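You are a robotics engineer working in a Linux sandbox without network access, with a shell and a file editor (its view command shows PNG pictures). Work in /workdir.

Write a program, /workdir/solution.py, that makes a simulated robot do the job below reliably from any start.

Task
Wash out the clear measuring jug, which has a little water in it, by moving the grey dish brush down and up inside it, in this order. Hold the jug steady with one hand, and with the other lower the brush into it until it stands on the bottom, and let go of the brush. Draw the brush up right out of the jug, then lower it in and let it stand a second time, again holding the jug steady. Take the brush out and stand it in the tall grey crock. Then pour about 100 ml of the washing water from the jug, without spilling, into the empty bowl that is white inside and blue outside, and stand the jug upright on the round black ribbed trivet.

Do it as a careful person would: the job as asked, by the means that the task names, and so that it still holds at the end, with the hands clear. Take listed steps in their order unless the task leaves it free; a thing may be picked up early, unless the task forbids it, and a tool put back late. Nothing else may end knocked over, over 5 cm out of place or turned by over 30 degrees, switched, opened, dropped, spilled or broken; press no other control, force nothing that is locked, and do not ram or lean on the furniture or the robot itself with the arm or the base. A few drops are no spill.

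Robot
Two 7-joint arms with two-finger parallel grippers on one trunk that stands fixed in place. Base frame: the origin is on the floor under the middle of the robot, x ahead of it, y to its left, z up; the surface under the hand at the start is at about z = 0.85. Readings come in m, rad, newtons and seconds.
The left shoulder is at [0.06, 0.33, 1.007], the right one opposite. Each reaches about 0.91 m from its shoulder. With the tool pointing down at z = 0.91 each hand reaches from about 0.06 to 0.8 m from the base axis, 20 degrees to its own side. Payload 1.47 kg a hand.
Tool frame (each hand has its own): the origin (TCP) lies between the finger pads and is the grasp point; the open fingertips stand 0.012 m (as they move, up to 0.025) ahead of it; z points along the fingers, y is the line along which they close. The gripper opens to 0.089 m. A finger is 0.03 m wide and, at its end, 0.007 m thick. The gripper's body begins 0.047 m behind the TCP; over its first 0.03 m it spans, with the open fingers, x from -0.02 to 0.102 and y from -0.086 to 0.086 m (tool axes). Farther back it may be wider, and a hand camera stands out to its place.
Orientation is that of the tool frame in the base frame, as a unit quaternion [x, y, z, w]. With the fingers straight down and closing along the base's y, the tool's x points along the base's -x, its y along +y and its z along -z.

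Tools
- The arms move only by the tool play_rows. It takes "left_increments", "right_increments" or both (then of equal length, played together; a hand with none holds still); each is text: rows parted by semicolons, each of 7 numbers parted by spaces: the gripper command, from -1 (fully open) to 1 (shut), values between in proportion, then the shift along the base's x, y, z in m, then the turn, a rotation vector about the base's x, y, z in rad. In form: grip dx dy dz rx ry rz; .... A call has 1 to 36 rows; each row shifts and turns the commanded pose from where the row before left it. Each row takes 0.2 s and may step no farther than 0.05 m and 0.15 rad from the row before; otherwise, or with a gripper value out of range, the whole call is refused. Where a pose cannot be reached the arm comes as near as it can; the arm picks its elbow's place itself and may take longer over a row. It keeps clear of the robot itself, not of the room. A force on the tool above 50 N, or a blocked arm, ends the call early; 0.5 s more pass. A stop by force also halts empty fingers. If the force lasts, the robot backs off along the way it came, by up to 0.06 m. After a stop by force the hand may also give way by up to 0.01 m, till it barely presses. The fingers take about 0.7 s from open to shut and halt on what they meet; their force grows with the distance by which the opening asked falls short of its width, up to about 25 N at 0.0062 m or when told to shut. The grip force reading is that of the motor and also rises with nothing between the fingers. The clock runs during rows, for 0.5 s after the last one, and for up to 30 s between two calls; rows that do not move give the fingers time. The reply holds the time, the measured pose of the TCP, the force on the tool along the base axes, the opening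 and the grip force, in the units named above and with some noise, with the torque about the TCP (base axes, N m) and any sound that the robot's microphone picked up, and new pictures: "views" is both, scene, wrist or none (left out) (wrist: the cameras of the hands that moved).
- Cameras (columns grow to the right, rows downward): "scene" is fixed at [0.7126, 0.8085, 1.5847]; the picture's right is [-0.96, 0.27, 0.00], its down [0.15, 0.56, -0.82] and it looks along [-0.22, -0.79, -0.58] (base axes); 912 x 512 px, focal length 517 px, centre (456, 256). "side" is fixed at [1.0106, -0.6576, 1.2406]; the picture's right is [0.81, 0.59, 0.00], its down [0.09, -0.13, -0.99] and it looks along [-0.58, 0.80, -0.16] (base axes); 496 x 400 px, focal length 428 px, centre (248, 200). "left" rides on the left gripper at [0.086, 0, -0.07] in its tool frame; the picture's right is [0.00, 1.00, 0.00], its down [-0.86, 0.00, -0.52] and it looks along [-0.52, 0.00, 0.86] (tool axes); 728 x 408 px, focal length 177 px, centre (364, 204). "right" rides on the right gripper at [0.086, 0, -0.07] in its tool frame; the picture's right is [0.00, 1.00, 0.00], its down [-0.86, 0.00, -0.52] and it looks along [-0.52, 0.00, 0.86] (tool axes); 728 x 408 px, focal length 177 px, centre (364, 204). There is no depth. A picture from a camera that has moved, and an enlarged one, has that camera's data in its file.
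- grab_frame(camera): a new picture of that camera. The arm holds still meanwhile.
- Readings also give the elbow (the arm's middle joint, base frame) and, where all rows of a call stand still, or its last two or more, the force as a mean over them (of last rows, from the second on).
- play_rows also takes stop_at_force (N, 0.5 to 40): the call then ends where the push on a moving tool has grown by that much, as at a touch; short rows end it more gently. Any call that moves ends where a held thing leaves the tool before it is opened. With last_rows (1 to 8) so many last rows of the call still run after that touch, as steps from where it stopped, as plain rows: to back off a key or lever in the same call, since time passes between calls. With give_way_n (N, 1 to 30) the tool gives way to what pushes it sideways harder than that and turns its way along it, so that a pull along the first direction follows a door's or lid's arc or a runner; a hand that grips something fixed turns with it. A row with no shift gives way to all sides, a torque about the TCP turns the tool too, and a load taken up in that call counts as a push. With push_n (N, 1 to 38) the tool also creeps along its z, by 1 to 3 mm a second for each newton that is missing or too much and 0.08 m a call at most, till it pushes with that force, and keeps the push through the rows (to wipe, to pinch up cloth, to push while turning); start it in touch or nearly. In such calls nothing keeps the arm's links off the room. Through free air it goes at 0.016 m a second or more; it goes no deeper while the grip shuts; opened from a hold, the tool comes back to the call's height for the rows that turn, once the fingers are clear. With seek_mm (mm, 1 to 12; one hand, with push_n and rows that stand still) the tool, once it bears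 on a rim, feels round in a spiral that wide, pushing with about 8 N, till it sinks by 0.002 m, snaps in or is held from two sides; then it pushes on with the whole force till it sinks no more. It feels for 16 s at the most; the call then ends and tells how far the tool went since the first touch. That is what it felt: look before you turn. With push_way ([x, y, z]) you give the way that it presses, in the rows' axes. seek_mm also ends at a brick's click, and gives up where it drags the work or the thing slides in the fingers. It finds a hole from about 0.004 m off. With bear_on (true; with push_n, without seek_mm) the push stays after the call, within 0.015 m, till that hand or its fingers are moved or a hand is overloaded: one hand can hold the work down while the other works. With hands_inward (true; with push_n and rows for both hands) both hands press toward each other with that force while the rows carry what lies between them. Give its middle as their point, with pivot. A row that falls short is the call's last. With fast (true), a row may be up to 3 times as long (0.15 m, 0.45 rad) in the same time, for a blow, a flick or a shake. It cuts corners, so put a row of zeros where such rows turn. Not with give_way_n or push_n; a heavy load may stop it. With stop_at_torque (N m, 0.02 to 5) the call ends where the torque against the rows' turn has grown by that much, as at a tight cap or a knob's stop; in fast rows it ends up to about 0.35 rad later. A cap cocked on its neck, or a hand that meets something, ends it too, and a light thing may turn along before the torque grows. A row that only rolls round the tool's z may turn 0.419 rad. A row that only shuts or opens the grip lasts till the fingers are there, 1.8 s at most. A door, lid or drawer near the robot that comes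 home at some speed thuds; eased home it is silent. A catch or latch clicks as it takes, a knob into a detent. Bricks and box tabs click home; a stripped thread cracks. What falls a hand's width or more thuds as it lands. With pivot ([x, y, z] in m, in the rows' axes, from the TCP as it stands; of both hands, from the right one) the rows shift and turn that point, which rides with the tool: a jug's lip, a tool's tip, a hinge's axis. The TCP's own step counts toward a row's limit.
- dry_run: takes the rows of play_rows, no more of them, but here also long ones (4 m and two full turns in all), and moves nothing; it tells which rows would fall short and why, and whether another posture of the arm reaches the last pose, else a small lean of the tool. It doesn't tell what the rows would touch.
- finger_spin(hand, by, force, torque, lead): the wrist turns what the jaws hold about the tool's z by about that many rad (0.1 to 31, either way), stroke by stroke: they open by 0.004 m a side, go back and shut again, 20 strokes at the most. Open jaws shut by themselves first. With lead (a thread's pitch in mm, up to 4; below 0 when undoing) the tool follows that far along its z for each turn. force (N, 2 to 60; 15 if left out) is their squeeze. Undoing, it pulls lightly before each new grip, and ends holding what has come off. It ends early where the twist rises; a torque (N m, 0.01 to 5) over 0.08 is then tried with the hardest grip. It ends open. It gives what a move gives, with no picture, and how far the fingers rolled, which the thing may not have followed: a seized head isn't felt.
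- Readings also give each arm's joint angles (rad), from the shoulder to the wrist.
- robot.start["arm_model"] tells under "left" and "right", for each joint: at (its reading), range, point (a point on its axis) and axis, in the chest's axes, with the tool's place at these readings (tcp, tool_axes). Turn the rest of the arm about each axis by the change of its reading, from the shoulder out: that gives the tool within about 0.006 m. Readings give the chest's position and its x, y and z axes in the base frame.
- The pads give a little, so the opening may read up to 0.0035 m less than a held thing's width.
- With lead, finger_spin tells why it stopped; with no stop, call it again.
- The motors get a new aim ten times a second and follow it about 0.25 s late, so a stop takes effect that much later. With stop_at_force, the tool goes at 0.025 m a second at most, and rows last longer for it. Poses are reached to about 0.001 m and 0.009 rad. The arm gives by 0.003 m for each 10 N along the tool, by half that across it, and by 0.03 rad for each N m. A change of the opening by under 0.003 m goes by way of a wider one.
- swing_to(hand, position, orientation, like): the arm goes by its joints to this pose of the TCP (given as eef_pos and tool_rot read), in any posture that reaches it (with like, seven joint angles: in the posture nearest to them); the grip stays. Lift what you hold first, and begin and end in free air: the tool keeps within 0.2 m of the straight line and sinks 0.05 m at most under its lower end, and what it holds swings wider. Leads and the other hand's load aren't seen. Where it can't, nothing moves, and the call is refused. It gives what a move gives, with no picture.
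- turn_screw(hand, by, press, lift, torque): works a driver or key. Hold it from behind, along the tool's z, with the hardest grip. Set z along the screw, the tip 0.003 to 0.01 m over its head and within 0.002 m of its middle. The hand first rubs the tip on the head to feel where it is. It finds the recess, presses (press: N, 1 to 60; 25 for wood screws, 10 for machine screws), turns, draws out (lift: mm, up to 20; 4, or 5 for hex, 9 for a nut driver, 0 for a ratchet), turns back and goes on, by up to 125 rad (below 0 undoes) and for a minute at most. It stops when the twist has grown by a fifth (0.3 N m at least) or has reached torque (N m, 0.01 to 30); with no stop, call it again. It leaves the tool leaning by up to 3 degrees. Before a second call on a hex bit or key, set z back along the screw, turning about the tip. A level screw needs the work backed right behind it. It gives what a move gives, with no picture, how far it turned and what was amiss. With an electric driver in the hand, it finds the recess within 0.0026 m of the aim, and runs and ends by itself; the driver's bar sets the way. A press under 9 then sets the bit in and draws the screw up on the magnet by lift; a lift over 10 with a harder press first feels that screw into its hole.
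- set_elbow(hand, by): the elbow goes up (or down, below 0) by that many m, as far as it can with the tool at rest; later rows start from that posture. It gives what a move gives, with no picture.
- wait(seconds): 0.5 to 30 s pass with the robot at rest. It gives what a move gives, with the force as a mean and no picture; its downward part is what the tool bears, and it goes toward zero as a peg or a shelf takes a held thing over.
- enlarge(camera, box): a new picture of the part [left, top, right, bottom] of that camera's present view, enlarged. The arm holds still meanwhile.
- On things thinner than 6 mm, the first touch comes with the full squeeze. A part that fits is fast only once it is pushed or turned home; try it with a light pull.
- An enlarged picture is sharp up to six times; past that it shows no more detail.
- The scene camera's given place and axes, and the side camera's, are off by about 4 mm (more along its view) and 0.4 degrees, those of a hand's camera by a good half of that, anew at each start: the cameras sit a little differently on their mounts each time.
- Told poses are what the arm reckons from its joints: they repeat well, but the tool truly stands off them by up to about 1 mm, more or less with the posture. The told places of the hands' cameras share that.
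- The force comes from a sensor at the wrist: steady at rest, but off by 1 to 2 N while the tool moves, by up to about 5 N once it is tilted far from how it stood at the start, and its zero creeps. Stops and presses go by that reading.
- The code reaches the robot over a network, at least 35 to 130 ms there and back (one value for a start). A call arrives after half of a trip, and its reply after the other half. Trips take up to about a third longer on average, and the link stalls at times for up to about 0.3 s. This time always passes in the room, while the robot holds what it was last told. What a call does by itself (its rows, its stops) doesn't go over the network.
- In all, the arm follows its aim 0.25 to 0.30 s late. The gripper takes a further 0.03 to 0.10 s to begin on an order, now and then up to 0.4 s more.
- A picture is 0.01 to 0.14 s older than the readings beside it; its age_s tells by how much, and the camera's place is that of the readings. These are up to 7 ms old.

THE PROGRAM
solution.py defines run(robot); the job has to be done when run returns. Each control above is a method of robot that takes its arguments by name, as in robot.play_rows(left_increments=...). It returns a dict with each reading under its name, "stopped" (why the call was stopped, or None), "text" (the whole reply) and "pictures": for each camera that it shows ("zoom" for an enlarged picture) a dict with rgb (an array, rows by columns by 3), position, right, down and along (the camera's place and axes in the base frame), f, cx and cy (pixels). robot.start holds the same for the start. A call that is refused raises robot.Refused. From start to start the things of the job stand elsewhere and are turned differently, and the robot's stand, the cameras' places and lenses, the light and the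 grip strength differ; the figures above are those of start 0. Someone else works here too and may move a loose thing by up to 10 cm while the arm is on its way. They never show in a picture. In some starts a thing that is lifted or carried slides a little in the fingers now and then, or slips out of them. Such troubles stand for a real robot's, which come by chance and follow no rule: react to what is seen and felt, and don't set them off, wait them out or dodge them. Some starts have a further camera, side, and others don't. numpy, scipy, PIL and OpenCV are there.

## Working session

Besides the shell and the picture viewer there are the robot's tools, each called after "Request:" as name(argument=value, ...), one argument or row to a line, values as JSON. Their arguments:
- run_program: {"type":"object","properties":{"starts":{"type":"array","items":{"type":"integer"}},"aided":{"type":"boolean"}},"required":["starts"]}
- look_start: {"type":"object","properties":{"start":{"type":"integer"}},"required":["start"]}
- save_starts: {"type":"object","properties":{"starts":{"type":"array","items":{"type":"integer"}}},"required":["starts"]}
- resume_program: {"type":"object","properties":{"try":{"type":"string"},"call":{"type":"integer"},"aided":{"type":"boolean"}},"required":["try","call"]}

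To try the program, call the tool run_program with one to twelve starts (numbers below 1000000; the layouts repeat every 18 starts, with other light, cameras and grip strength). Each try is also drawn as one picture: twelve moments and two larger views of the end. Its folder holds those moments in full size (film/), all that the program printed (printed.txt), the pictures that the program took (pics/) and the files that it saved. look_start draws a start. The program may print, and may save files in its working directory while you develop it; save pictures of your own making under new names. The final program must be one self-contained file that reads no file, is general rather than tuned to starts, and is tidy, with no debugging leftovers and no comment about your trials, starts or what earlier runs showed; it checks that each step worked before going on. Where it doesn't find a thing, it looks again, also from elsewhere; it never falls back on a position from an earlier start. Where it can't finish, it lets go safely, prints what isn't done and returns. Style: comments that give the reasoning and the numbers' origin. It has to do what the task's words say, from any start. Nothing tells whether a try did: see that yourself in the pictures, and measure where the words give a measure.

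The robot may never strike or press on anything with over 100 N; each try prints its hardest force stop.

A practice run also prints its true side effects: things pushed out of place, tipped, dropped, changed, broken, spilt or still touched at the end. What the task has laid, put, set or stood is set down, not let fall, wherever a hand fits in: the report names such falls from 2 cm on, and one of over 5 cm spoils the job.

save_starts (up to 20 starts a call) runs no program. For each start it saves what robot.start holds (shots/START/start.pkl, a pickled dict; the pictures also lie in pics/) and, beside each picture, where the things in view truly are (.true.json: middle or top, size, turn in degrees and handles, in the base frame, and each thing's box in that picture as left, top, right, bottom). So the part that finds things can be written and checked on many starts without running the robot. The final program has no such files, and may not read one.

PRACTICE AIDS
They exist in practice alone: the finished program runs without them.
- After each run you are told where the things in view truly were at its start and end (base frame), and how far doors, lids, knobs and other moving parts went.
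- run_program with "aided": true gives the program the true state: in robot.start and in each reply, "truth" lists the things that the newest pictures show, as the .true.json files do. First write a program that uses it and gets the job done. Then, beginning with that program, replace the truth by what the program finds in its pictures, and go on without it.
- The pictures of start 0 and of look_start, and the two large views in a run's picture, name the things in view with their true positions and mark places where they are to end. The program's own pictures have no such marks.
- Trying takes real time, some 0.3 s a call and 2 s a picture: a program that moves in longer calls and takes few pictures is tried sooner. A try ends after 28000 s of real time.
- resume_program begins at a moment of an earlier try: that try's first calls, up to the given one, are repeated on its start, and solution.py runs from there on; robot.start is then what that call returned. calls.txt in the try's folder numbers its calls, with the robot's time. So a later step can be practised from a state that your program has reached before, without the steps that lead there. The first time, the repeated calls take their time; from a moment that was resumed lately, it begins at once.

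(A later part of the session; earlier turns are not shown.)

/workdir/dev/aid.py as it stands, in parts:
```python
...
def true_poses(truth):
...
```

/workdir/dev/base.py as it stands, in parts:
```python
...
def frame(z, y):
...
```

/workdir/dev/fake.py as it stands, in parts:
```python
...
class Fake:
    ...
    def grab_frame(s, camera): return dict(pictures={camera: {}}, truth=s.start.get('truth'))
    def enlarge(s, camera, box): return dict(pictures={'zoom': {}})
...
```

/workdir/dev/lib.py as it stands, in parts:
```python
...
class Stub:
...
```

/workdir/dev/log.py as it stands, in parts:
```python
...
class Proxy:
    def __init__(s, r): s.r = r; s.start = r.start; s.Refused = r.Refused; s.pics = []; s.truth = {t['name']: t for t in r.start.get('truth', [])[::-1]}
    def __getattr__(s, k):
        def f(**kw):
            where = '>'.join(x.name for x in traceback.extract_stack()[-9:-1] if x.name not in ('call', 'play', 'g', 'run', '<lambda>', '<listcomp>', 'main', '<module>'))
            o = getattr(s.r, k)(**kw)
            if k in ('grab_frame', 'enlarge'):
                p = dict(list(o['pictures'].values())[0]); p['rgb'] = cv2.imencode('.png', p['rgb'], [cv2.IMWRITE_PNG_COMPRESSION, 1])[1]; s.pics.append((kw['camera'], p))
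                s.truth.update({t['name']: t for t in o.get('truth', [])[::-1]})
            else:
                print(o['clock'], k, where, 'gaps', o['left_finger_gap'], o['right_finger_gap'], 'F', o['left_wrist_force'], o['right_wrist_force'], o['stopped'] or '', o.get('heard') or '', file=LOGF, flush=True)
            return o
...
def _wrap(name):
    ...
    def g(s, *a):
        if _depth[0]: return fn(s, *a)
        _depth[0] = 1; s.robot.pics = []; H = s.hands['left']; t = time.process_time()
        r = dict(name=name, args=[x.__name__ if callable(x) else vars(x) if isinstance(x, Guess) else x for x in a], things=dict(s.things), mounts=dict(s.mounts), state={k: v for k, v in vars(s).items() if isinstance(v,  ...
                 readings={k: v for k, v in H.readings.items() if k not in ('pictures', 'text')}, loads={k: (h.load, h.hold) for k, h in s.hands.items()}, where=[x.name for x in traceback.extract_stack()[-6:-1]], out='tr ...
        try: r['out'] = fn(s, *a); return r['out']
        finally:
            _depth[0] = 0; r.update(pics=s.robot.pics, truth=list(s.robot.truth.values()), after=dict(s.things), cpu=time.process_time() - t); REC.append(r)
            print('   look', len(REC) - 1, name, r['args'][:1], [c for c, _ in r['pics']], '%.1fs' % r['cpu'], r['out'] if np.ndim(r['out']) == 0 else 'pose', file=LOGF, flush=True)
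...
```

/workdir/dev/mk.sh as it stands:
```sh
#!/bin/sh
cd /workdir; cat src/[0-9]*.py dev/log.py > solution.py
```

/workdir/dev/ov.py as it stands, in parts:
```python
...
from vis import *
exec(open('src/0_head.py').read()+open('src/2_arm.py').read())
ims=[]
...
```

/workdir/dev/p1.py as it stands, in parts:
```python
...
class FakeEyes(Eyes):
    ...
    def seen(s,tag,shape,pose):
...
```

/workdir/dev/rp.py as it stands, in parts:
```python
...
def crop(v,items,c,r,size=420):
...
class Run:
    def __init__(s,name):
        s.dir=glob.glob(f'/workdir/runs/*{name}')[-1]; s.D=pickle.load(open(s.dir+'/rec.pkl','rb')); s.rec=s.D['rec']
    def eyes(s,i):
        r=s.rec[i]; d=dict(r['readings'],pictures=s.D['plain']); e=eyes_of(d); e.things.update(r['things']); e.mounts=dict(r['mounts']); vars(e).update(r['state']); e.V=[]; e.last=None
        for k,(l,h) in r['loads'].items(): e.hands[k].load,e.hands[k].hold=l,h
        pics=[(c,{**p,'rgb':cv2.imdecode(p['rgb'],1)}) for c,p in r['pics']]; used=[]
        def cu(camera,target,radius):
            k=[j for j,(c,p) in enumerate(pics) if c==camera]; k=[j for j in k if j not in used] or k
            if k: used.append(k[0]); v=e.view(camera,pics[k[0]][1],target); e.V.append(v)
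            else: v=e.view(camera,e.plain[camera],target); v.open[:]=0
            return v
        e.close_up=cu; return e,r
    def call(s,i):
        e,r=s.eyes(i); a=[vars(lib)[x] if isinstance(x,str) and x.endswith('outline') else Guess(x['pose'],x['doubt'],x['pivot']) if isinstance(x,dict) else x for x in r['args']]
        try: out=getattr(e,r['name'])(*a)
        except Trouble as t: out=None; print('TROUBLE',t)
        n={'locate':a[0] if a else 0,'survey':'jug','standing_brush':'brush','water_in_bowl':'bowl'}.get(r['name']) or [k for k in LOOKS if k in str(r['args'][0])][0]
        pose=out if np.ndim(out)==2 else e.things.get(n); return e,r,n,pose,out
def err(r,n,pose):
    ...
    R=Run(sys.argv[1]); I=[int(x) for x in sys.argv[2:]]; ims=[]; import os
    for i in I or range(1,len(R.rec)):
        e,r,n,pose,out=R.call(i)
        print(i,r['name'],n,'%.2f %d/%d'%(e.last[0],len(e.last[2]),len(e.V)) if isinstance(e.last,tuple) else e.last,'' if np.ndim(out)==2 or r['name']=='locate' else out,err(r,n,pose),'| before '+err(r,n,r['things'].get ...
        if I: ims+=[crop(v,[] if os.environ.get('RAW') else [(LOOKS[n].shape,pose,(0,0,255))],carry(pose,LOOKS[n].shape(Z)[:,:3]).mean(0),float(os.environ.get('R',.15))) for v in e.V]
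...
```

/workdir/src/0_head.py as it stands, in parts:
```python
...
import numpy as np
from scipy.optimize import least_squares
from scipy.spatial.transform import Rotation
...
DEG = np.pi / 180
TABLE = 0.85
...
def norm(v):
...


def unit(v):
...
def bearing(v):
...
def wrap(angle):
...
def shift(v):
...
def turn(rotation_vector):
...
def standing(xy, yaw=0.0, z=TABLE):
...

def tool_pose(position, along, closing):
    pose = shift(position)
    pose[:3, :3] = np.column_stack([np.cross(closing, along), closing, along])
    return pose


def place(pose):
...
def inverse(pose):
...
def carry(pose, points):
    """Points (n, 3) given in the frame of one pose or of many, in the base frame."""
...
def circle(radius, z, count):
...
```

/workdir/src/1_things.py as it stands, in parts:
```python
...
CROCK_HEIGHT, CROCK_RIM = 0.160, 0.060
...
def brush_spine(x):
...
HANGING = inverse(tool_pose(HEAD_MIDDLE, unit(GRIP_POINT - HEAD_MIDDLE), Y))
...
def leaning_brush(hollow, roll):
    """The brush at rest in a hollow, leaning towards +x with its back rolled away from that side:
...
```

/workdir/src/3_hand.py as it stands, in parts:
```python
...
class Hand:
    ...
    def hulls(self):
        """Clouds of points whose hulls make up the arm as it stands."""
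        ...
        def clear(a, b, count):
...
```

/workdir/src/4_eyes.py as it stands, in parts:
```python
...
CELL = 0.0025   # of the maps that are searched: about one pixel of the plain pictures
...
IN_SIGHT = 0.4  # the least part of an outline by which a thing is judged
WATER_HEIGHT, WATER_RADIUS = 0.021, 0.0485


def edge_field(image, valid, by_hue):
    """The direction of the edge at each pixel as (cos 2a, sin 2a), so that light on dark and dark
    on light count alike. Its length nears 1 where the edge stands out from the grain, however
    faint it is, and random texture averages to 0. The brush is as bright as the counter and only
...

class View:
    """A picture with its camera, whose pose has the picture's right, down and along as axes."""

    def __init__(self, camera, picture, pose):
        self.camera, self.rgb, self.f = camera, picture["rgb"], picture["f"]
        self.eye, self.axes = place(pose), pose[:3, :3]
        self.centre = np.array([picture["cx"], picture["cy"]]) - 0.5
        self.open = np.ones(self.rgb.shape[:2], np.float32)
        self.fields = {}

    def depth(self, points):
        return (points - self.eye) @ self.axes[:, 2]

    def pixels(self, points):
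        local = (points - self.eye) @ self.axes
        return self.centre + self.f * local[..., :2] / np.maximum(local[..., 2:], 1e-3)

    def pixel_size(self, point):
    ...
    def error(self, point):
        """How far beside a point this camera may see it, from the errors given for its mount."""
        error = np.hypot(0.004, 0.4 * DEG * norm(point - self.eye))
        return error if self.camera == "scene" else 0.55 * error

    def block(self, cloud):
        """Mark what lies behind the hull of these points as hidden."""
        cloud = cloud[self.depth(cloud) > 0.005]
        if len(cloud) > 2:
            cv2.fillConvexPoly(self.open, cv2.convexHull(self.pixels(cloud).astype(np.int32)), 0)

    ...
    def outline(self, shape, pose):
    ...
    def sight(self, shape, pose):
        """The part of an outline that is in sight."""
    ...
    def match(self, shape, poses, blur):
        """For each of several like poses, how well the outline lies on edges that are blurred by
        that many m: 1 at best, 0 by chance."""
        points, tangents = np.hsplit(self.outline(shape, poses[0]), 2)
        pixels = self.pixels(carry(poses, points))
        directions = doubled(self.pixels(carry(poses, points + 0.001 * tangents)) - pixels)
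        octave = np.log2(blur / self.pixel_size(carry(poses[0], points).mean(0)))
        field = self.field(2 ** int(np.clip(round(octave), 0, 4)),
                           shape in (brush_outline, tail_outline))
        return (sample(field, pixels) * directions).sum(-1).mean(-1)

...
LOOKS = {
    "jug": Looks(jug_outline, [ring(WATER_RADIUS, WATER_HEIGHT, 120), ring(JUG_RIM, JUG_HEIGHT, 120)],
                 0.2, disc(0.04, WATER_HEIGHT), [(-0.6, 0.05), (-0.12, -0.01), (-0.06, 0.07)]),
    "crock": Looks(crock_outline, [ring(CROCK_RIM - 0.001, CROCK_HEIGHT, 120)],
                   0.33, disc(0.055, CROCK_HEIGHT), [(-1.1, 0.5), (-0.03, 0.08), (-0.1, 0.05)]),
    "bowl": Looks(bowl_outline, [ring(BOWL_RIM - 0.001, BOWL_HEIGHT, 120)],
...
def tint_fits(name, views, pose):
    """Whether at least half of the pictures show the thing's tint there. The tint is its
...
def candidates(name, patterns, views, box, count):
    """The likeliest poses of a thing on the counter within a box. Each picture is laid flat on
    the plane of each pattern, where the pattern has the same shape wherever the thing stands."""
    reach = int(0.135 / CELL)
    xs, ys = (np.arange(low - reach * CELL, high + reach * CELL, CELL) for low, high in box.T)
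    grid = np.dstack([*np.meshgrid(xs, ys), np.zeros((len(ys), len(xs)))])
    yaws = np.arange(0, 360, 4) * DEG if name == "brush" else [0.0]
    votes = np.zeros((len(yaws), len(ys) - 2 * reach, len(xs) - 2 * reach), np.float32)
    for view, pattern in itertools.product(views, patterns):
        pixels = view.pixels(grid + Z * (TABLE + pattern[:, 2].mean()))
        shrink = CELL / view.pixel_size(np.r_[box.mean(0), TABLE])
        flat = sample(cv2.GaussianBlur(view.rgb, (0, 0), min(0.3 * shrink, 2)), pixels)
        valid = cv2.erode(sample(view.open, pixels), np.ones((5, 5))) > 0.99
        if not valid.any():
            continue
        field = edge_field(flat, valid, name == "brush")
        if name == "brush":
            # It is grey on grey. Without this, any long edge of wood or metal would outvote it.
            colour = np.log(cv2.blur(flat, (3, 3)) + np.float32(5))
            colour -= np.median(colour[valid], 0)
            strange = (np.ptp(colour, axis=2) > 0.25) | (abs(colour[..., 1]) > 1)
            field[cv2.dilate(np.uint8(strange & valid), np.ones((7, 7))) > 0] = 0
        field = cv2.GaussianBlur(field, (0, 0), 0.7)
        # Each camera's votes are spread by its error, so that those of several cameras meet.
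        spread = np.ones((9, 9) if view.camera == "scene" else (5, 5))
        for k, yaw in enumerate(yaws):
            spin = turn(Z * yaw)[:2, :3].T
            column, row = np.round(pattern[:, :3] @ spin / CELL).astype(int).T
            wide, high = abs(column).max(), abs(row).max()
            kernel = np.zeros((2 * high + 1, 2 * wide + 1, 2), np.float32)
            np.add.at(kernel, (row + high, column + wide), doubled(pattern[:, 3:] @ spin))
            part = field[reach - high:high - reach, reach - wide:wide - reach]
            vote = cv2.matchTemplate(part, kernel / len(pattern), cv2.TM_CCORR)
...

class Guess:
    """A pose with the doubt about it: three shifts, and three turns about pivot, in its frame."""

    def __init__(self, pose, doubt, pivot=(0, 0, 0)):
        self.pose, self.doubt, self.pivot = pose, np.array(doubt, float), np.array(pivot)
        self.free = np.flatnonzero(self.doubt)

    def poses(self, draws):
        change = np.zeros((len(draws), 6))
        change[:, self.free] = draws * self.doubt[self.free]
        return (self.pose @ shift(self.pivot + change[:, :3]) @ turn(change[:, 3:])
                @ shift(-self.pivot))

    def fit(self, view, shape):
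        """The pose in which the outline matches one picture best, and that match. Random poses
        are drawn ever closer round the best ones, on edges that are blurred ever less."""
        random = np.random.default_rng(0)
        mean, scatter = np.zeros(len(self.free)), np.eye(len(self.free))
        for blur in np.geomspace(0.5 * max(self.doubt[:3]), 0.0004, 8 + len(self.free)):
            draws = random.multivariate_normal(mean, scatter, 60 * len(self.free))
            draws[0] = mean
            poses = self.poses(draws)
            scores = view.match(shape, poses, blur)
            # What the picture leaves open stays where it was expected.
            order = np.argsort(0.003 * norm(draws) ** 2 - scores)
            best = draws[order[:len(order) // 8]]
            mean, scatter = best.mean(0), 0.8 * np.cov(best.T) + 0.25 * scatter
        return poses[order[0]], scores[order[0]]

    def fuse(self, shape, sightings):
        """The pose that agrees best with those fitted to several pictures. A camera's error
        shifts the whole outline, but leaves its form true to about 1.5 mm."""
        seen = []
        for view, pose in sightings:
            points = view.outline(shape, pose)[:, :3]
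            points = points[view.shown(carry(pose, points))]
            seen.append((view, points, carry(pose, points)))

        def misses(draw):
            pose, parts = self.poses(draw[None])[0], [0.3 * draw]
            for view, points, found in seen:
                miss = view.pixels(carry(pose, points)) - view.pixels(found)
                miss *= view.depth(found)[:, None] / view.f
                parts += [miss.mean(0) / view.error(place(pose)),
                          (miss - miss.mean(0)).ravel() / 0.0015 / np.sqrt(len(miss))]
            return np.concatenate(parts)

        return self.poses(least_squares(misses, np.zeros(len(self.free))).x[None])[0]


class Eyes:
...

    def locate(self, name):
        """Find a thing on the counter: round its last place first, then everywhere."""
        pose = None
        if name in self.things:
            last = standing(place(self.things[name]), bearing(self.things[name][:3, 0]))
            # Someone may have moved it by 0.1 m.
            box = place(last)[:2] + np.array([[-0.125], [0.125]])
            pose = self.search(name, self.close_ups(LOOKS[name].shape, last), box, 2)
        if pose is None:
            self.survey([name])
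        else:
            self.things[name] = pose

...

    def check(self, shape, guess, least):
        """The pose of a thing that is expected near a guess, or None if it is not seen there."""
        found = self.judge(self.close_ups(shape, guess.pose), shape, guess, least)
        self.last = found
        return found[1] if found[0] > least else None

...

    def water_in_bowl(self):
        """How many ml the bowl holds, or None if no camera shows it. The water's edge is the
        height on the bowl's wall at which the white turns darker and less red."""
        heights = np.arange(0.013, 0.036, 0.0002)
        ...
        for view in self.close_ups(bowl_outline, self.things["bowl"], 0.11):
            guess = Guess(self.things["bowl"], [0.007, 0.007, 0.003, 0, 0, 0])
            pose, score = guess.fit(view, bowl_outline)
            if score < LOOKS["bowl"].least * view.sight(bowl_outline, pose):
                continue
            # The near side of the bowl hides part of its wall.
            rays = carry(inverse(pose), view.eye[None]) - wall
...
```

View /workdir/runs/008_start16/film.png

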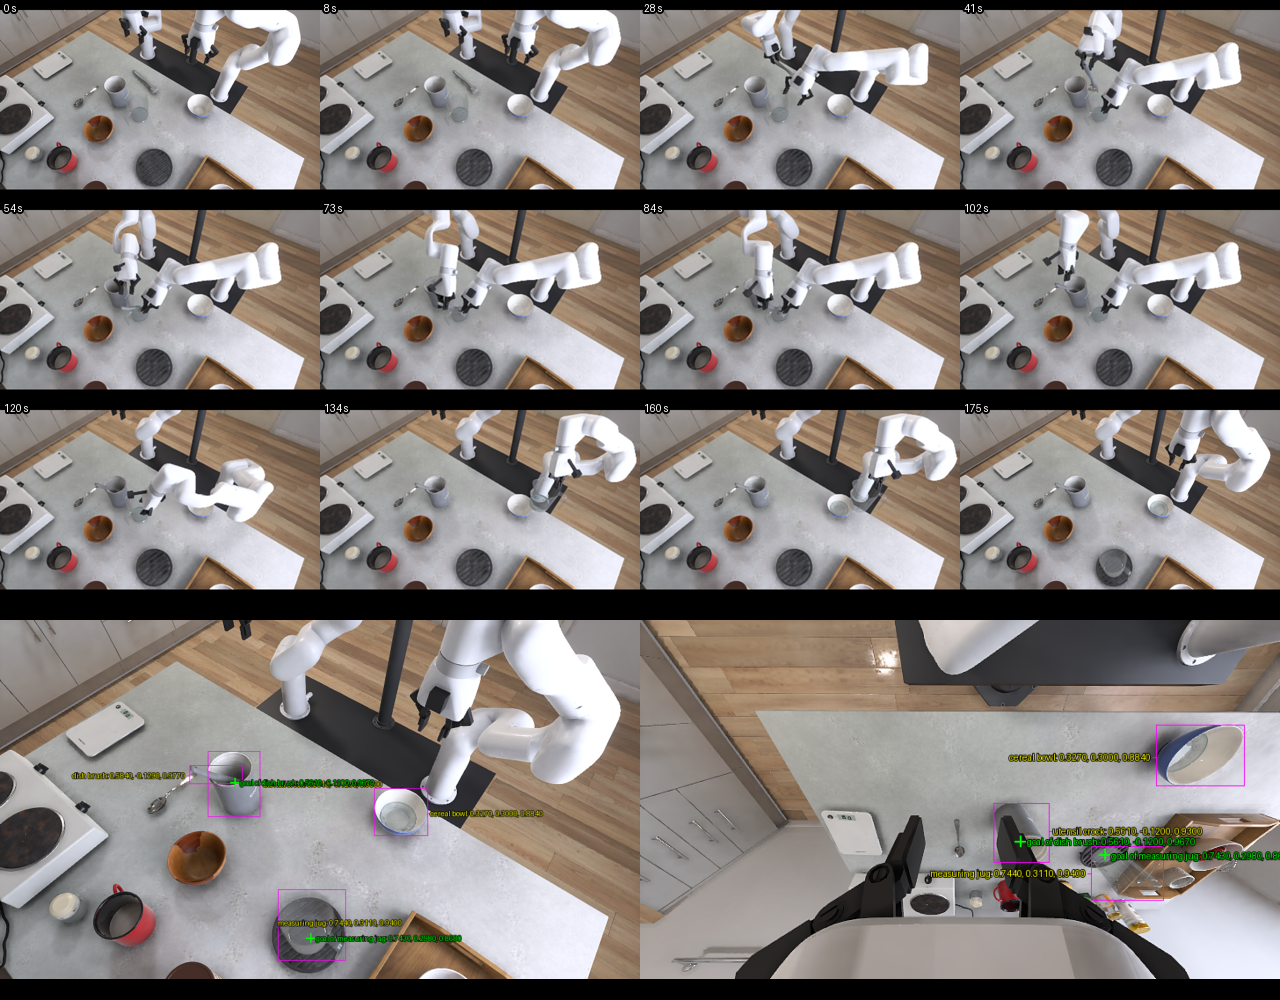

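```bash
cd /workdir; cp src/4_eyes.py dev/old_eyes.txt; python3 - <<'E'
p='src/4_eyes.py'; s=open(p).read()
s=s.replace('''WATER_HEIGHT, WATER_RADIUS = 0.021, 0.0485
''','''WATER_HEIGHT, WATER_RADIUS = 0.021, 0.0485
# The side camera is not always there, and looks too flat over the counter to place things.
CAMERAS = ("scene", "left", "right")
# The errors given for their mounts: shifts along, then turns about, right, down and along.
MOUNT_ERRORS = np.outer([1, 0.6, 0.6], [0.004, 0.004, 0.012, 0.4 * DEG, 0.4 * DEG, 0.4 * DEG])
''')
s=s.replace('''class View:
''','''def levers(points, normals, frame):
    """How far points move along their normals for small shifts and turns of a frame."""
    return np.c_[normals @ frame[:3, :3], np.cross(points - place(frame), normals) @ frame[:3, :3]]


class View:
''')
s=s.replace('''    def __init__(self, camera, picture, pose):
        self.camera, self.rgb, self.f = camera, picture["rgb"], picture["f"]
        self.eye, self.axes = place(pose), pose[:3, :3]
''','''    def __init__(self, camera, picture, eyes):
        self.camera, self.rgb, self.f = camera, picture["rgb"], picture["f"]
        self.slot = np.arange(6) + 6 * CAMERAS.index(camera)
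''').replace('''        self.fields = {}
''','''        self.fields = {}
        self.aim(eyes)

    def aim(self, eyes):
        self.pose = eyes.carrier(self.camera) @ eyes.mounts[self.camera]
        self.eye, self.axes = place(self.pose), self.pose[:3, :3]
        self.covariance = eyes.covariance[np.ix_(self.slot, self.slot)]
''')
a=s.index('        """How far beside a point'); b=s.index('    def block')
s=s[:a]+'''        """How far beside a point this camera may see it. The arms add 1 mm to their mounts'."""
        effect = levers(point, np.cross(np.eye(3), unit(point - self.eye)), self.pose)
        return np.sqrt(np.trace(effect @ self.covariance @ effect.T) / 2 + 0.001 ** 2)

'''+s[b:]
s=s.replace('''"""For each of several like poses, how well the outline lies on edges that are blurred by
        that many m: 1 at best, 0 by chance."""''','''"""For each of several like poses, how well each point of the outline lies on edges that
        are blurred by that many m: 1 at best, 0 by chance."""''').replace("* directions).sum(-1).mean(-1)","* directions).sum(-1)")
s=s.replace('''spread = np.ones((9, 9) if view.camera == "scene" else (5, 5))''','''spread = np.ones([3 + 2 * int(view.error(middle) / CELL)] * 2)''').replace("view.pixel_size(np.r_[box.mean(0), TABLE])","view.pixel_size(middle)").replace("    reach = int(0.135 / CELL)\n","    reach, middle = int(0.135 / CELL), np.r_[box.mean(0), TABLE]\n")
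a=s.index('class Guess'); b=s.index('    def locate')
s=s[:a]+'''class Guess:
    """A pose with the doubt about it: three shifts, and three turns about pivot, in its frame."""

    def __init__(self, pose, doubt, pivot=(0, 0, 0)):
        self.pose, self.doubt, self.pivot = pose, np.array(doubt, float), np.array(pivot)

    def poses(self, draws):
        change = draws * self.doubt
        return (self.pose @ shift(self.pivot + change[..., :3]) @ turn(change[..., 3:])
                @ shift(-self.pivot))

    def fit(self, views, shape, finest=0.0004):
        """The pose in which the outline matches the pictures best. Random poses are drawn ever
        closer round the best ones, on edges that are blurred ever less."""
        random, free = np.random.default_rng(0), np.count_nonzero(self.doubt)
        mean, scatter = np.zeros(6), np.diag(np.sign(self.doubt))
        for blur in np.geomspace(0.6 * max(self.doubt[:3]), finest, 8 + free):
            draws = random.multivariate_normal(mean, scatter, 50 * free)
            draws[0] = mean
            poses = self.poses(draws)
            scores = sum(view.match(shape, poses, blur).mean(1) for view in views)
            # What the pictures leave open stays where it was expected.
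            order = np.argsort(0.003 * norm(draws) ** 2 - scores)
            best = draws[order[:len(order) // 8]]
            mean, scatter = best.mean(0), 0.8 * np.cov(best.T) + 0.25 * scatter
        return poses[order[0]]

    def sighting(self, view, shape):
        """The same for one picture alone, allowing for the error of its camera."""
        doubt = np.hypot(self.doubt, np.repeat([view.error(place(self.pose)), 0], 3))
        pose = Guess(self.pose, doubt, self.pivot).fit([view], shape)
        return Sighting(view, pose, view.match(shape, pose[None], 0.0004)[0],
                        max(view.sight(shape, pose), IN_SIGHT))


Sighting = namedtuple("Sighting", "view pose matches sight")


def clarity(sightings):
    """The match of what is in sight. A scrap of an outline matches anywhere, so the added 0.1
    asks more of it."""
    return (sum(seen.matches.mean() for seen in sightings)
            / (sum(seen.sight for seen in sightings) + 0.1))


class Eyes:
    """Takes the pictures and finds the things in them. Each thing that is found on the counter
    also tells how the cameras truly sit, since its size and the counter's height are known."""

    def __init__(self, robot, hands, things):
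        self.robot, self.things = robot, things
        self.hands = {hand.name: hand for hand in hands}
        self.plain = {camera: robot.start["pictures"][camera] for camera in CAMERAS}
        self.mounts, self.covariance = {}, np.diag(MOUNT_ERRORS.ravel() ** 2)
        for camera, picture in self.plain.items():
            pose = tool_pose(*(np.array(picture[k]) for k in ("position", "along", "down")))
            self.mounts[camera] = inverse(self.carrier(camera)) @ pose

    def carrier(self, camera):
        return self.hands[camera].pose if camera in self.hands else np.eye(4)

    def view(self, camera, picture, target):
        """The picture, with all marked as hidden that the arms and the crock put before target."""
        view = View(camera, picture, self)
        clouds = [cloud for hand in self.hands.values() for cloud in hand.hulls()]
        if "crock" in self.things and norm(place(self.things["crock"])[:2] - target[:2]) > 0.07:
            clouds.append(carry(self.things["crock"], np.vstack(
                [circle(CROCK_RIM + 0.003, z, 16) for z in (0, CROCK_HEIGHT)])))
        for cloud in clouds:
            if 0.04 < norm(cloud.mean(0) - view.eye) < norm(target - view.eye) + 0.1:
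                view.block(cloud)
        return view

    def close_up(self, camera, target, radius):
        blank = View(camera, self.plain[camera], self)
        size = np.array(blank.open.shape[::-1])
        zoom = np.clip(size[1] * blank.pixel_size(target) / (2 * radius), 1, 6)
        if zoom < 1.2:
            picture = self.robot.grab_frame(camera=camera)["pictures"][camera]
        else:
            corner = np.clip(blank.pixels(target) - size / zoom / 2, 0, size - size / zoom)
            box = np.r_[corner, corner + size / zoom].astype(int).tolist()
            picture = self.robot.enlarge(camera=camera, box=box)["pictures"]["zoom"]
        return self.view(camera, picture, target)

    def close_ups(self, shape, pose, radius=0.19):
        """New pictures, of about 1 mm a pixel, from the cameras that have the place in sight."""
        target = carry(pose, shape(Z)[:, :3]).mean(0)
        blanks = [self.view(camera, picture, target) for camera, picture in self.plain.items()]
        return [self.close_up(blank.camera, target, radius) for blank in blanks
                if blank.sight(shape, pose) > IN_SIGHT]

    @staticmethod
    def sightings(views, shape, guess):
        return [guess.sighting(view, shape) for view in views
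                if view.sight(shape, guess.pose) > IN_SIGHT]

    def fuse(self, sightings, shape, guess):
        """The pose and the changes of the mounts that best explain the sightings, by least
        squares, and the covariance that the mounts are left with. Each piece of edge spans a
        plane with its camera, and its point of the outline has to lie in that plane."""
        sightings = sorted(sightings, key=lambda seen: -clarity([seen]))
        sightings = [seen for seen in sightings if clarity([seen]) > 0.6 * clarity(sightings[:1])]
        # The unknowns: 18 for the mounts, 1 mm of play along each axis for each picture, the pose.
        prior = block_diag(np.linalg.inv(self.covariance), np.eye(9) / 0.001 ** 2, np.eye(6))
        unknowns = np.zeros(len(prior))
        for _ in range(3):
            pose, rows, misses = guess.poses(unknowns[-6:]), [], []
            for k, (view, own, matches, _) in enumerate(sightings):
                points, tangents = np.hsplit(view.outline(shape, own), 2)
                found, expected = carry(own, points), carry(pose, points)
                normals = unit(np.cross(found - view.eye, tangents @ own[:3, :3].T))
                row = np.zeros((len(points), len(prior)))
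                row[:, view.slot] = -levers(expected, normals, view.pose)
                row[:, 18 + 3 * k:21 + 3 * k] = normals
                row[:, -6:] = levers(expected, normals, pose @ shift(guess.pivot)) * guess.doubt
                # A clear outline counts as ten measurements, each true to 1 mm or half a pixel.
                weights = (np.sqrt(10 * matches.clip(0) / len(points))
                           / np.hypot(0.001, view.pixel_size(place(own)) / 2))
                rows.append(row * weights[:, None])
                misses.append((((found - expected) * normals).sum(1)
                               + row[:, -6:] @ unknowns[-6:]) * weights)
            rows, misses = np.vstack(rows), np.concatenate(misses)
            covariance = np.linalg.inv(prior + rows.T @ rows)
            unknowns = covariance @ rows.T @ misses
        strain = norm(rows @ unknowns - misses) ** 2 + unknowns[:-6] @ prior[:-6] @ unknowns
        self.last = (clarity(sightings), strain, sightings)
        # Over four sigmas in all: one of the pictures was misread, most likely the least clear.
        if strain > 16 and len(sightings) > 1:
            return self.fuse(sightings[:-1], shape, guess)
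        return guess.poses(unknowns[-6:]), unknowns[:18].reshape(3, 6), covariance[:18, :18]

    def search(self, name, views, box, count):
        """The pose of a thing that stands or lies on the counter within a box, or None."""
        looks, best = LOOKS[name], []
        directed = name in ("jug", "brush")
        for pose in candidates(name, looks.patterns, views, box, count):
            if any(norm(place(pose) - place(other)) < 0.08 for known, other in self.things.items()
                   if known not in (name, "brush")):
                continue
            if not tint_fits(name, views, pose):
                continue
            if name == "jug":
                turns = self.handle_turns(views, pose)
            else:
                turns = [0, np.pi] if directed else [0]
            for angle in turns:
                doubt = [0.012 if name == "brush" else 0.005, 0.005, 0, 0, 0, 0.06 * directed]
                guess = Guess(pose @ turn(Z * angle), doubt)
                best = max(best, self.sightings(views, looks.shape, guess), key=clarity)
        if clarity(best) < looks.least:
            return None
        rough = upright(max(best, key=lambda seen: clarity([seen])).pose)
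        pose, changes, self.covariance = self.fuse(
            best, looks.shape, Guess(rough, [0.1, 0.1, 0, 0, 0, directed]))
        for camera, change in zip(CAMERAS, changes):
            self.mounts[camera] = self.mounts[camera] @ shift(change[:3]) @ turn(change[3:])
        for view in views:
            view.aim(self)
        return pose

    @staticmethod
    def handle_turns(views, pose):
        """The two likeliest directions of the handle of a jug whose body stands at this pose."""
        angles = np.arange(0, 360, 3) * DEG
        votes = np.zeros(len(angles))
        for view in views:
            body = Guess(pose, [0.005, 0.005, 0, 0, 0, 0]).sighting(view, jug_body).pose
            votes += [view.match(jug_marks, body @ turn([Z * angle]), 0.001).mean()
                      for angle in angles]
        first = angles[votes.argmax()]
        votes[abs(wrap(angles - first)) < 10 * DEG] = -np.inf
        return first, angles[votes.argmax()]

'''+s[b:]
s=s.replace("last = standing(place(self.things[name]), bearing(self.things[name][:3, 0]))","last = upright(self.things[name])")
a=s.index('    def check'); b=s.index('    def water_in_bowl')
s=s[:a]+'''    def refine(self, views, shape, guesses, least):
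        """The pose near one of the guesses that the pictures bear out best, or None. A thing that
        may have turned any way is fitted to all pictures at once before it is fitted to each."""
        found = []
        for guess in guesses if views else []:
            near = Guess(guess.fit(views, shape, 0.0015), 0.25 * guess.doubt, guess.pivot)
            found.append((self.sightings(views, shape, near), shape, guess))
        found = [item for item in found if clarity(item[0]) > least]
        return self.fuse(*max(found, key=lambda item: clarity(item[0])))[0] if found else None

    def check(self, shape, guess, least):
        """The pose of a thing that is expected near a guess, or None if it is not seen there."""
        return self.refine(self.close_ups(shape, guess.pose), shape, [guess], least)

    def standing_brush(self, hollow):
        """The pose of the brush in the jug or the crock, or None if it is not in there."""
        shape = brush_outline if hollow == "jug" else tail_outline
        views = self.close_ups(shape, self.things[hollow] @ shift(Z * 0.03) @ HANGING)

        def best_of(poses, least):
            doubt, pivot = [0.005, 0.007, 0.007, 0.25, 0.05, 0.05], brush_spine(np.array(-0.04))
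            return self.refine(views, shape, [Guess(pose, doubt, pivot) for pose in poses], least)

        found = best_of([self.things["brush"]], 1.3 * LOOKS["brush"].least)
        if found is not None:
            return found
        # It has rolled along the rim, or fell in: try every way in which it can lean.
        poses = [self.things[hollow] @ turn(Z * side) @ leaning_brush(hollow, roll)
                 for roll in np.arange(0, 360, 45) * DEG for side in np.arange(0, 360, 6) * DEG]
        poses.sort(key=lambda pose: -sum(view.match(shape, pose[None], 0.004).mean() for view in views))
        return best_of([self.things["brush"], *poses[:4]], LOOKS["brush"].least)

'''+s[b:]
s=s.replace('''            guess = Guess(self.things["bowl"], [0.007, 0.007, 0.003, 0, 0, 0])
            pose, score = guess.fit(view, bowl_outline)
            if score < LOOKS["bowl"].least * view.sight(bowl_outline, pose):
                continue
''','''            seen = Guess(self.things["bowl"], [0.003, 0.003, 0, 0, 0, 0]).sighting(view, bowl_outline)
            if clarity([seen]) < LOOKS["bowl"].least:
                continue
            pose = seen.pose
''')
open(p,'w').write(s)
p='src/0_head.py'; s=open(p).read()
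s=s.replace("from scipy.optimize import least_squares","from scipy.linalg import block_diag")
s=s.replace('''def tool_pose(''','''def upright(pose):
    return standing(place(pose), bearing(pose[:3, 0]))


def tool_pose(''')
open(p,'w').write(s)
p='dev/rp.py'; s=open(p).read()
s=s.replace("e.mounts=dict(r['mounts']); vars(e).update(r['state']);","e.mounts=dict(r['mounts']); vars(e).update(r['state']); vars(e).update(s.cal.get(i,{}));")
s=s.replace("s.rec=s.D['rec']","s.rec=s.D['rec']; s.cal=pickle.load(open(s.dir+'/cal.pkl','rb')) if glob.glob(s.dir+'/cal.pkl') else {}")
s=s.replace("        pose=out if","        s.cal[i+1]=dict(mounts=dict(e.mounts),covariance=e.covariance)\n        pose=out if")
s=s.replace("range(1,len(R.rec))","range(len(R.rec))").replace("'%.2f %d/%d'%(e.last[0],","'%.2f x%.0f %d/%d'%(e.last[0],e.last[1],")
s=s.replace("    if ims:","    if not I: pickle.dump(R.cal,open(R.dir+'/cal.pkl','wb'))\n    if ims:").replace("vars(e).update(s.cal.get(i,{}));","vars(e).update(s.cal.get(i,{})); e.mounts=dict(e.mounts);")
open(p,'w').write(s)
p='dev/log.py'; s=open(p).read()
s=s.replace("isinstance(v, (bool, int, float))","isinstance(v, (bool, int, float, np.ndarray))")
s=s.replace("            o = getattr(s.r, k)(**kw)\n","""            if k == 'swing_to': print('   swing', np.round(s.o[kw['hand'] + '_joint angles'], 2).tolist(), np.round(kw['like'], 2).tolist(), file=LOGF)
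            o = getattr(s.r, k)(**kw)
            if 'left_joint angles' in o: s.o = o
            if k == 'swing_to': print('   off', np.round(np.array(o[kw['hand'] + '_joint angles']) - kw['like'], 2).tolist(), file=LOGF)
""").replace("s.pics = []; s.truth","s.pics = []; s.o = r.start; s.truth").replace("'main', '<module>'","'main', '<module>', '_run', '_run_code', '_run_module_as_main', 'begin', 'approach'")
open(p,'w').write(s)
E
cd dev; export OMP_NUM_THREADS=1; time (python3 rp.py 008_start3 > /tmp/a.txt 2>&1 & python3 rp.py 008_start16 > /tmp/b.txt 2>&1; wait); cat /tmp/a.txt /tmp/b.txt | sed 's/| before.*//; s/ tilt 0.0\/0//'
```

```text
0 survey jug 0.40 x12 3/3 None [-3 -1  0] yaw 89/89 
1 locate brush 0.44 x2 3/3  [-2  0 -1] yaw -78/-77 
2 locate brush 0.43 x3 3/3  [ 0 -1 -1] yaw -77/-77 
3 locate brush 0.43 x4 3/3  [-1 -1 -1] yaw -74/-73 
4 locate brush 0.41 x1 3/3  [-1 -2 -1] yaw -73/-73 
5 locate jug 0.50 x0 1/1  [ 0 -2  0] yaw 89/89 
6 locate jug 0.43 x2 2/2  [ 0 -1  0] yaw 89/89 
7 check brush 0.51 x1 2/2  [-1  1  2] yaw -0/-16 tilt 91.7/93 
8 standing_brush brush 0.46 x1 3/3  [-2  1 -1] yaw 166/165 tilt 58.7/59 
9 standing_brush brush 0.46 x2 3/3  [-2  1 -1] yaw 166/165 tilt 58.8/59 
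10 check brush 0.39 x4 2/2  [ 1  3 -1] yaw -41/-43 tilt 95.3/97 
11 standing_brush brush 0.40 x2 2/2  [ 0  2 -2] yaw 148/151 tilt 62.2/65 
12 locate crock 0.50 x1 2/2  [ 1 -4  0] 
13 standing_brush brush 0.40 x2 2/2  [ 0  2 -2] yaw 149/151 tilt 62.4/65 
14 locate crock 0.49 x0 1/1  [1 1 0] 
15 check brush 0.41 x3 1/1  [  7   4 -10] yaw -175/-116 tilt 90.0/98 
16 locate crock 0.53 x0 1/1  [ 0 -3  0] 
17 standing_brush brush 0.40 x3 2/2  [  1   8 -11] yaw 94/100 tilt 64.9/69 
18 locate jug 0.44 x5 3/3  [ 0 -1  0] yaw 88/89 
19 locate jug 0.48 x2 3/3  [ 0 -1  0] yaw 88/89 
20 locate jug 0.47 x1 2/3  [ 0 -1  0] yaw 71/72 
21 locate jug 0.44 x1 3/3  [ 0 -2  0] yaw 72/72 
22 locate jug 0.43 x2 3/3  [0 0 0] yaw 72/72 
23 locate bowl 0.78 x2 3/3  [ 0 -2  0] 
24 check jug 0.44 x2 2/2  [ 0 -3 -1] yaw 98/97 tilt 1.1/1 
25 locate bowl 0.82 x1 3/3  [ 1 -1  0] 
26 check jug 0.30 x1 2/2  [ 1 -2  6] yaw 102/98 tilt 63.8/60 
27 water_in_bowl bowl 0.026064546892719878 32.043391237294166 [ -8 -18   0] 
28 water_in_bowl bowl 0.04152620661258697 87.51512884782679 [ -8 -18   0] 
29 water_in_bowl bowl 0.05033264067114854 95.08669459858811 [ -8 -18   0] 
30 water_in_bowl bowl 0.045365853658536584 123.70152829891724 [ -8 -18   0] 
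31 check jug 0.39 x3 2/2  [ 0 -2  0] yaw 96/96 tilt 2.8/2 
32 locate trivet 0.59 x3 3/3  [ 1 -1  0] 
0 survey jug 0.48 x7 3/3 None [-4 -1  0] yaw 1/2 
1 locate brush 0.53 x3 2/3  [ 0 -1 -1] yaw 78/78 
2 locate brush 0.54 x1 2/3  [ 1 -1 -1] yaw 78/78 
3 locate jug 0.46 x0 2/2  [-2 -1  0] yaw 1/2 
4 locate jug 0.44 x2 2/2  [-2  0  0] yaw 2/2 
5 check brush None None [14  7  8] yaw 28/-153 tilt 93.5/84 
6 standing_brush brush 0.52 x2 3/3  [1 0 3] yaw 177/177 tilt 61.5/62 
7 standing_brush brush 0.51 x2 3/3  [1 0 3] yaw 178/177 tilt 61.3/62 
8 check brush 0.52 x1 1/2  [-1  1  0] yaw 16/24 tilt 93.0/95 
9 standing_brush brush 0.48 x2 3/3  [-1  0  1] yaw 152/153 tilt 68.8/69 
10 locate crock 0.51 x9 3/3  [0 1 0] 
11 standing_brush brush 0.47 x1 3/3  [0 0 3] yaw 153/153 tilt 68.6/69 
12 locate crock 0.48 x5 2/2  [0 0 0] 
13 check brush 0.58 x1 1/2  [-1  0  1] yaw -16/-4 tilt 91.7/93 
14 locate crock 0.49 x4 2/2  [0 0 0] 
15 standing_brush brush 0.45 x0 1/1  [-1  1  7] yaw 165/165 tilt 61.4/63 
16 locate jug 0.46 x1 2/2  [0 0 0] yaw 0/1 
17 locate jug 0.42 x1 3/3  [0 0 0] yaw 1/1 
18 locate bowl 0.76 x1 3/3  [ 0 -2  0] 
19 check jug 0.44 x2 2/2  [-1  0 -1] yaw 100/100 tilt 1.1/1 
20 locate bowl 0.81 x0 2/2  [ 0 -2  0] 
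21 check jug 0.36 x5 2/2  [ 0 -2  0] yaw 100/100 tilt 59.7/59 
22 water_in_bowl bowl 0.03850175963507757 50.3313738064251 [-1  0  0] 
23 water_in_bowl bowl 0.03819276267831975 85.4821432360673 [-1  0  0] 
24 water_in_bowl bowl 0.04600333199984785 96.63067217320489 [-1  0  0] 
25 check jug 0.35 x3 2/2  [-1 -1 -2] yaw 100/100 tilt 0.5/1 
26 locate trivet 0.65 x11 3/3  [-1  0  0] 
real	0m26.340s
user	0m47.143s
sys	0m2.034s
```

```bash
cd /workdir/dev; export OMP_NUM_THREADS=1; R=0.17 python3 rp.py 008_start16 5 15 >/dev/null; cp ../view/z.png /tmp/a.png;  R=0.17 python3 rp.py 008_start3 13 15 17 >/dev/null; python3 -c "
import cv2,numpy as np
cv2.imwrite('../view/z.png',np.vstack([cv2.imread('/tmp/a.png'),cv2.imread('../view/z.png')]))"
```

```text
(no output)
```

View /workdir/view/z.png

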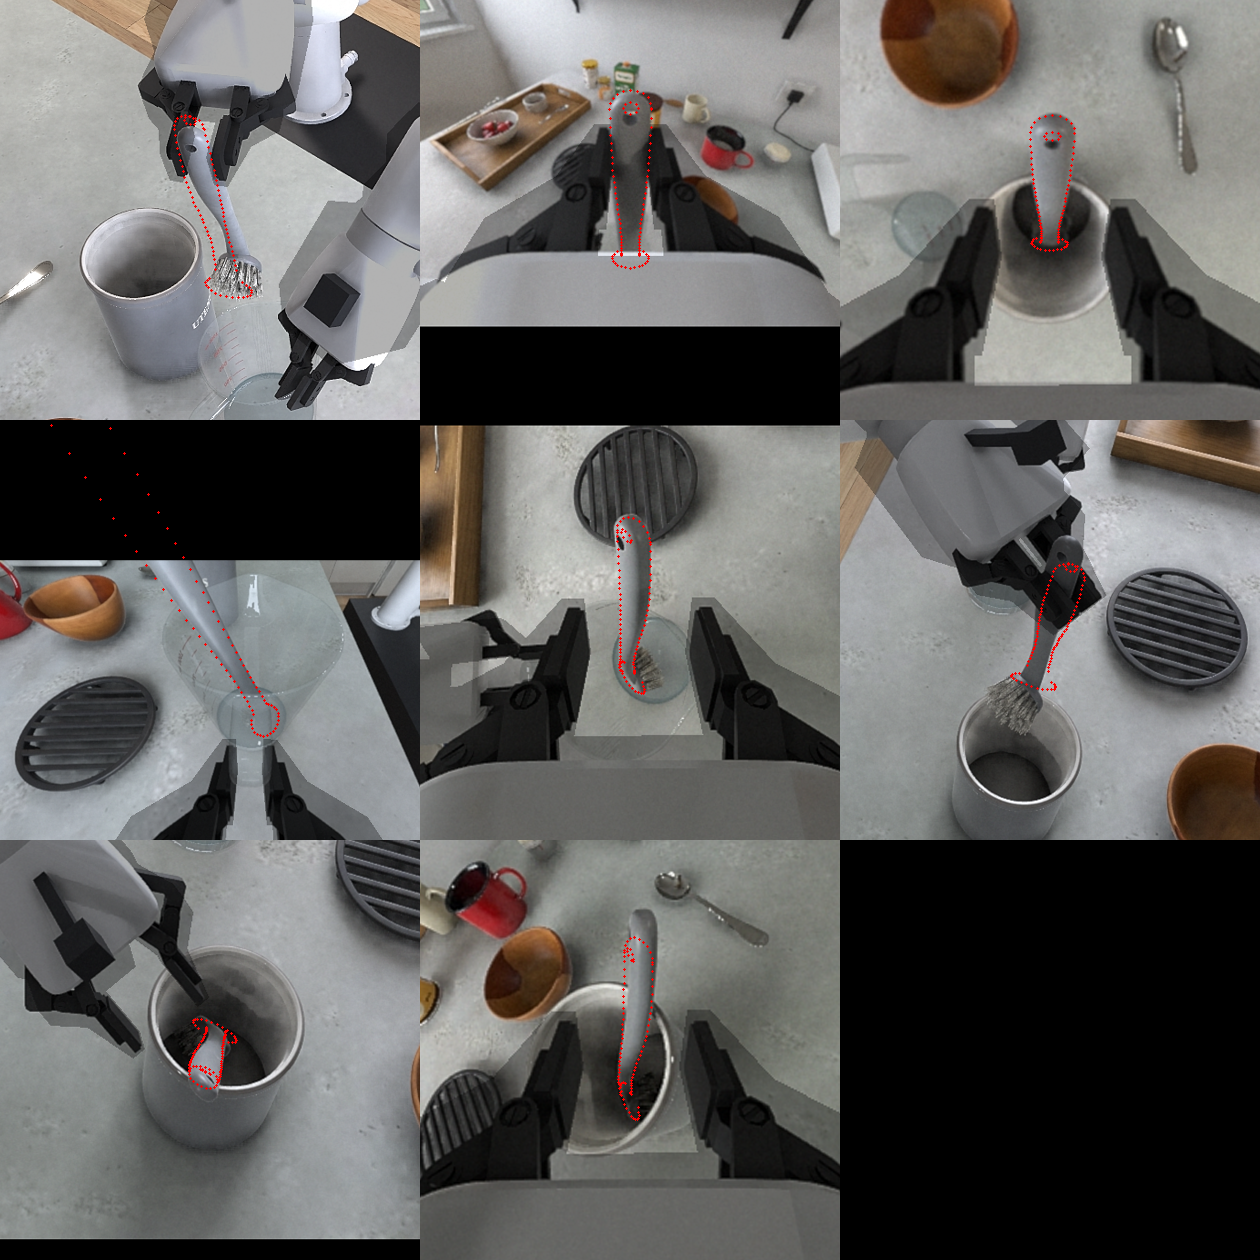

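```bash
cd /workdir/dev; export OMP_NUM_THREADS=1; cat > t4.py <<'E'
from rp import *
ims=[]
for run,i in(('008_start16',2),('008_start3',4),('008_start16',7),('008_start3',7)):
    R=Run(run); R.cal[i]=R.cal[len(R.rec)]; e,r,n,pose,out=R.call(i)
    if r['name']=='locate': pose=true_poses(r['truth'])['brush']
    V=[e.V[0],e.V[-1]]
    ims.append(np.hstack([crop(v,[(brush_outline,pose,(0,0,255))],carry(pose,np.array([c]))[0],.04,380) for v in V for c in([-.1,0,.007],[.09,0,.02])]))
cv2.imwrite('../view/z.png',np.vstack(ims))
E
python3 t4.py
```

```text
(no output)
```

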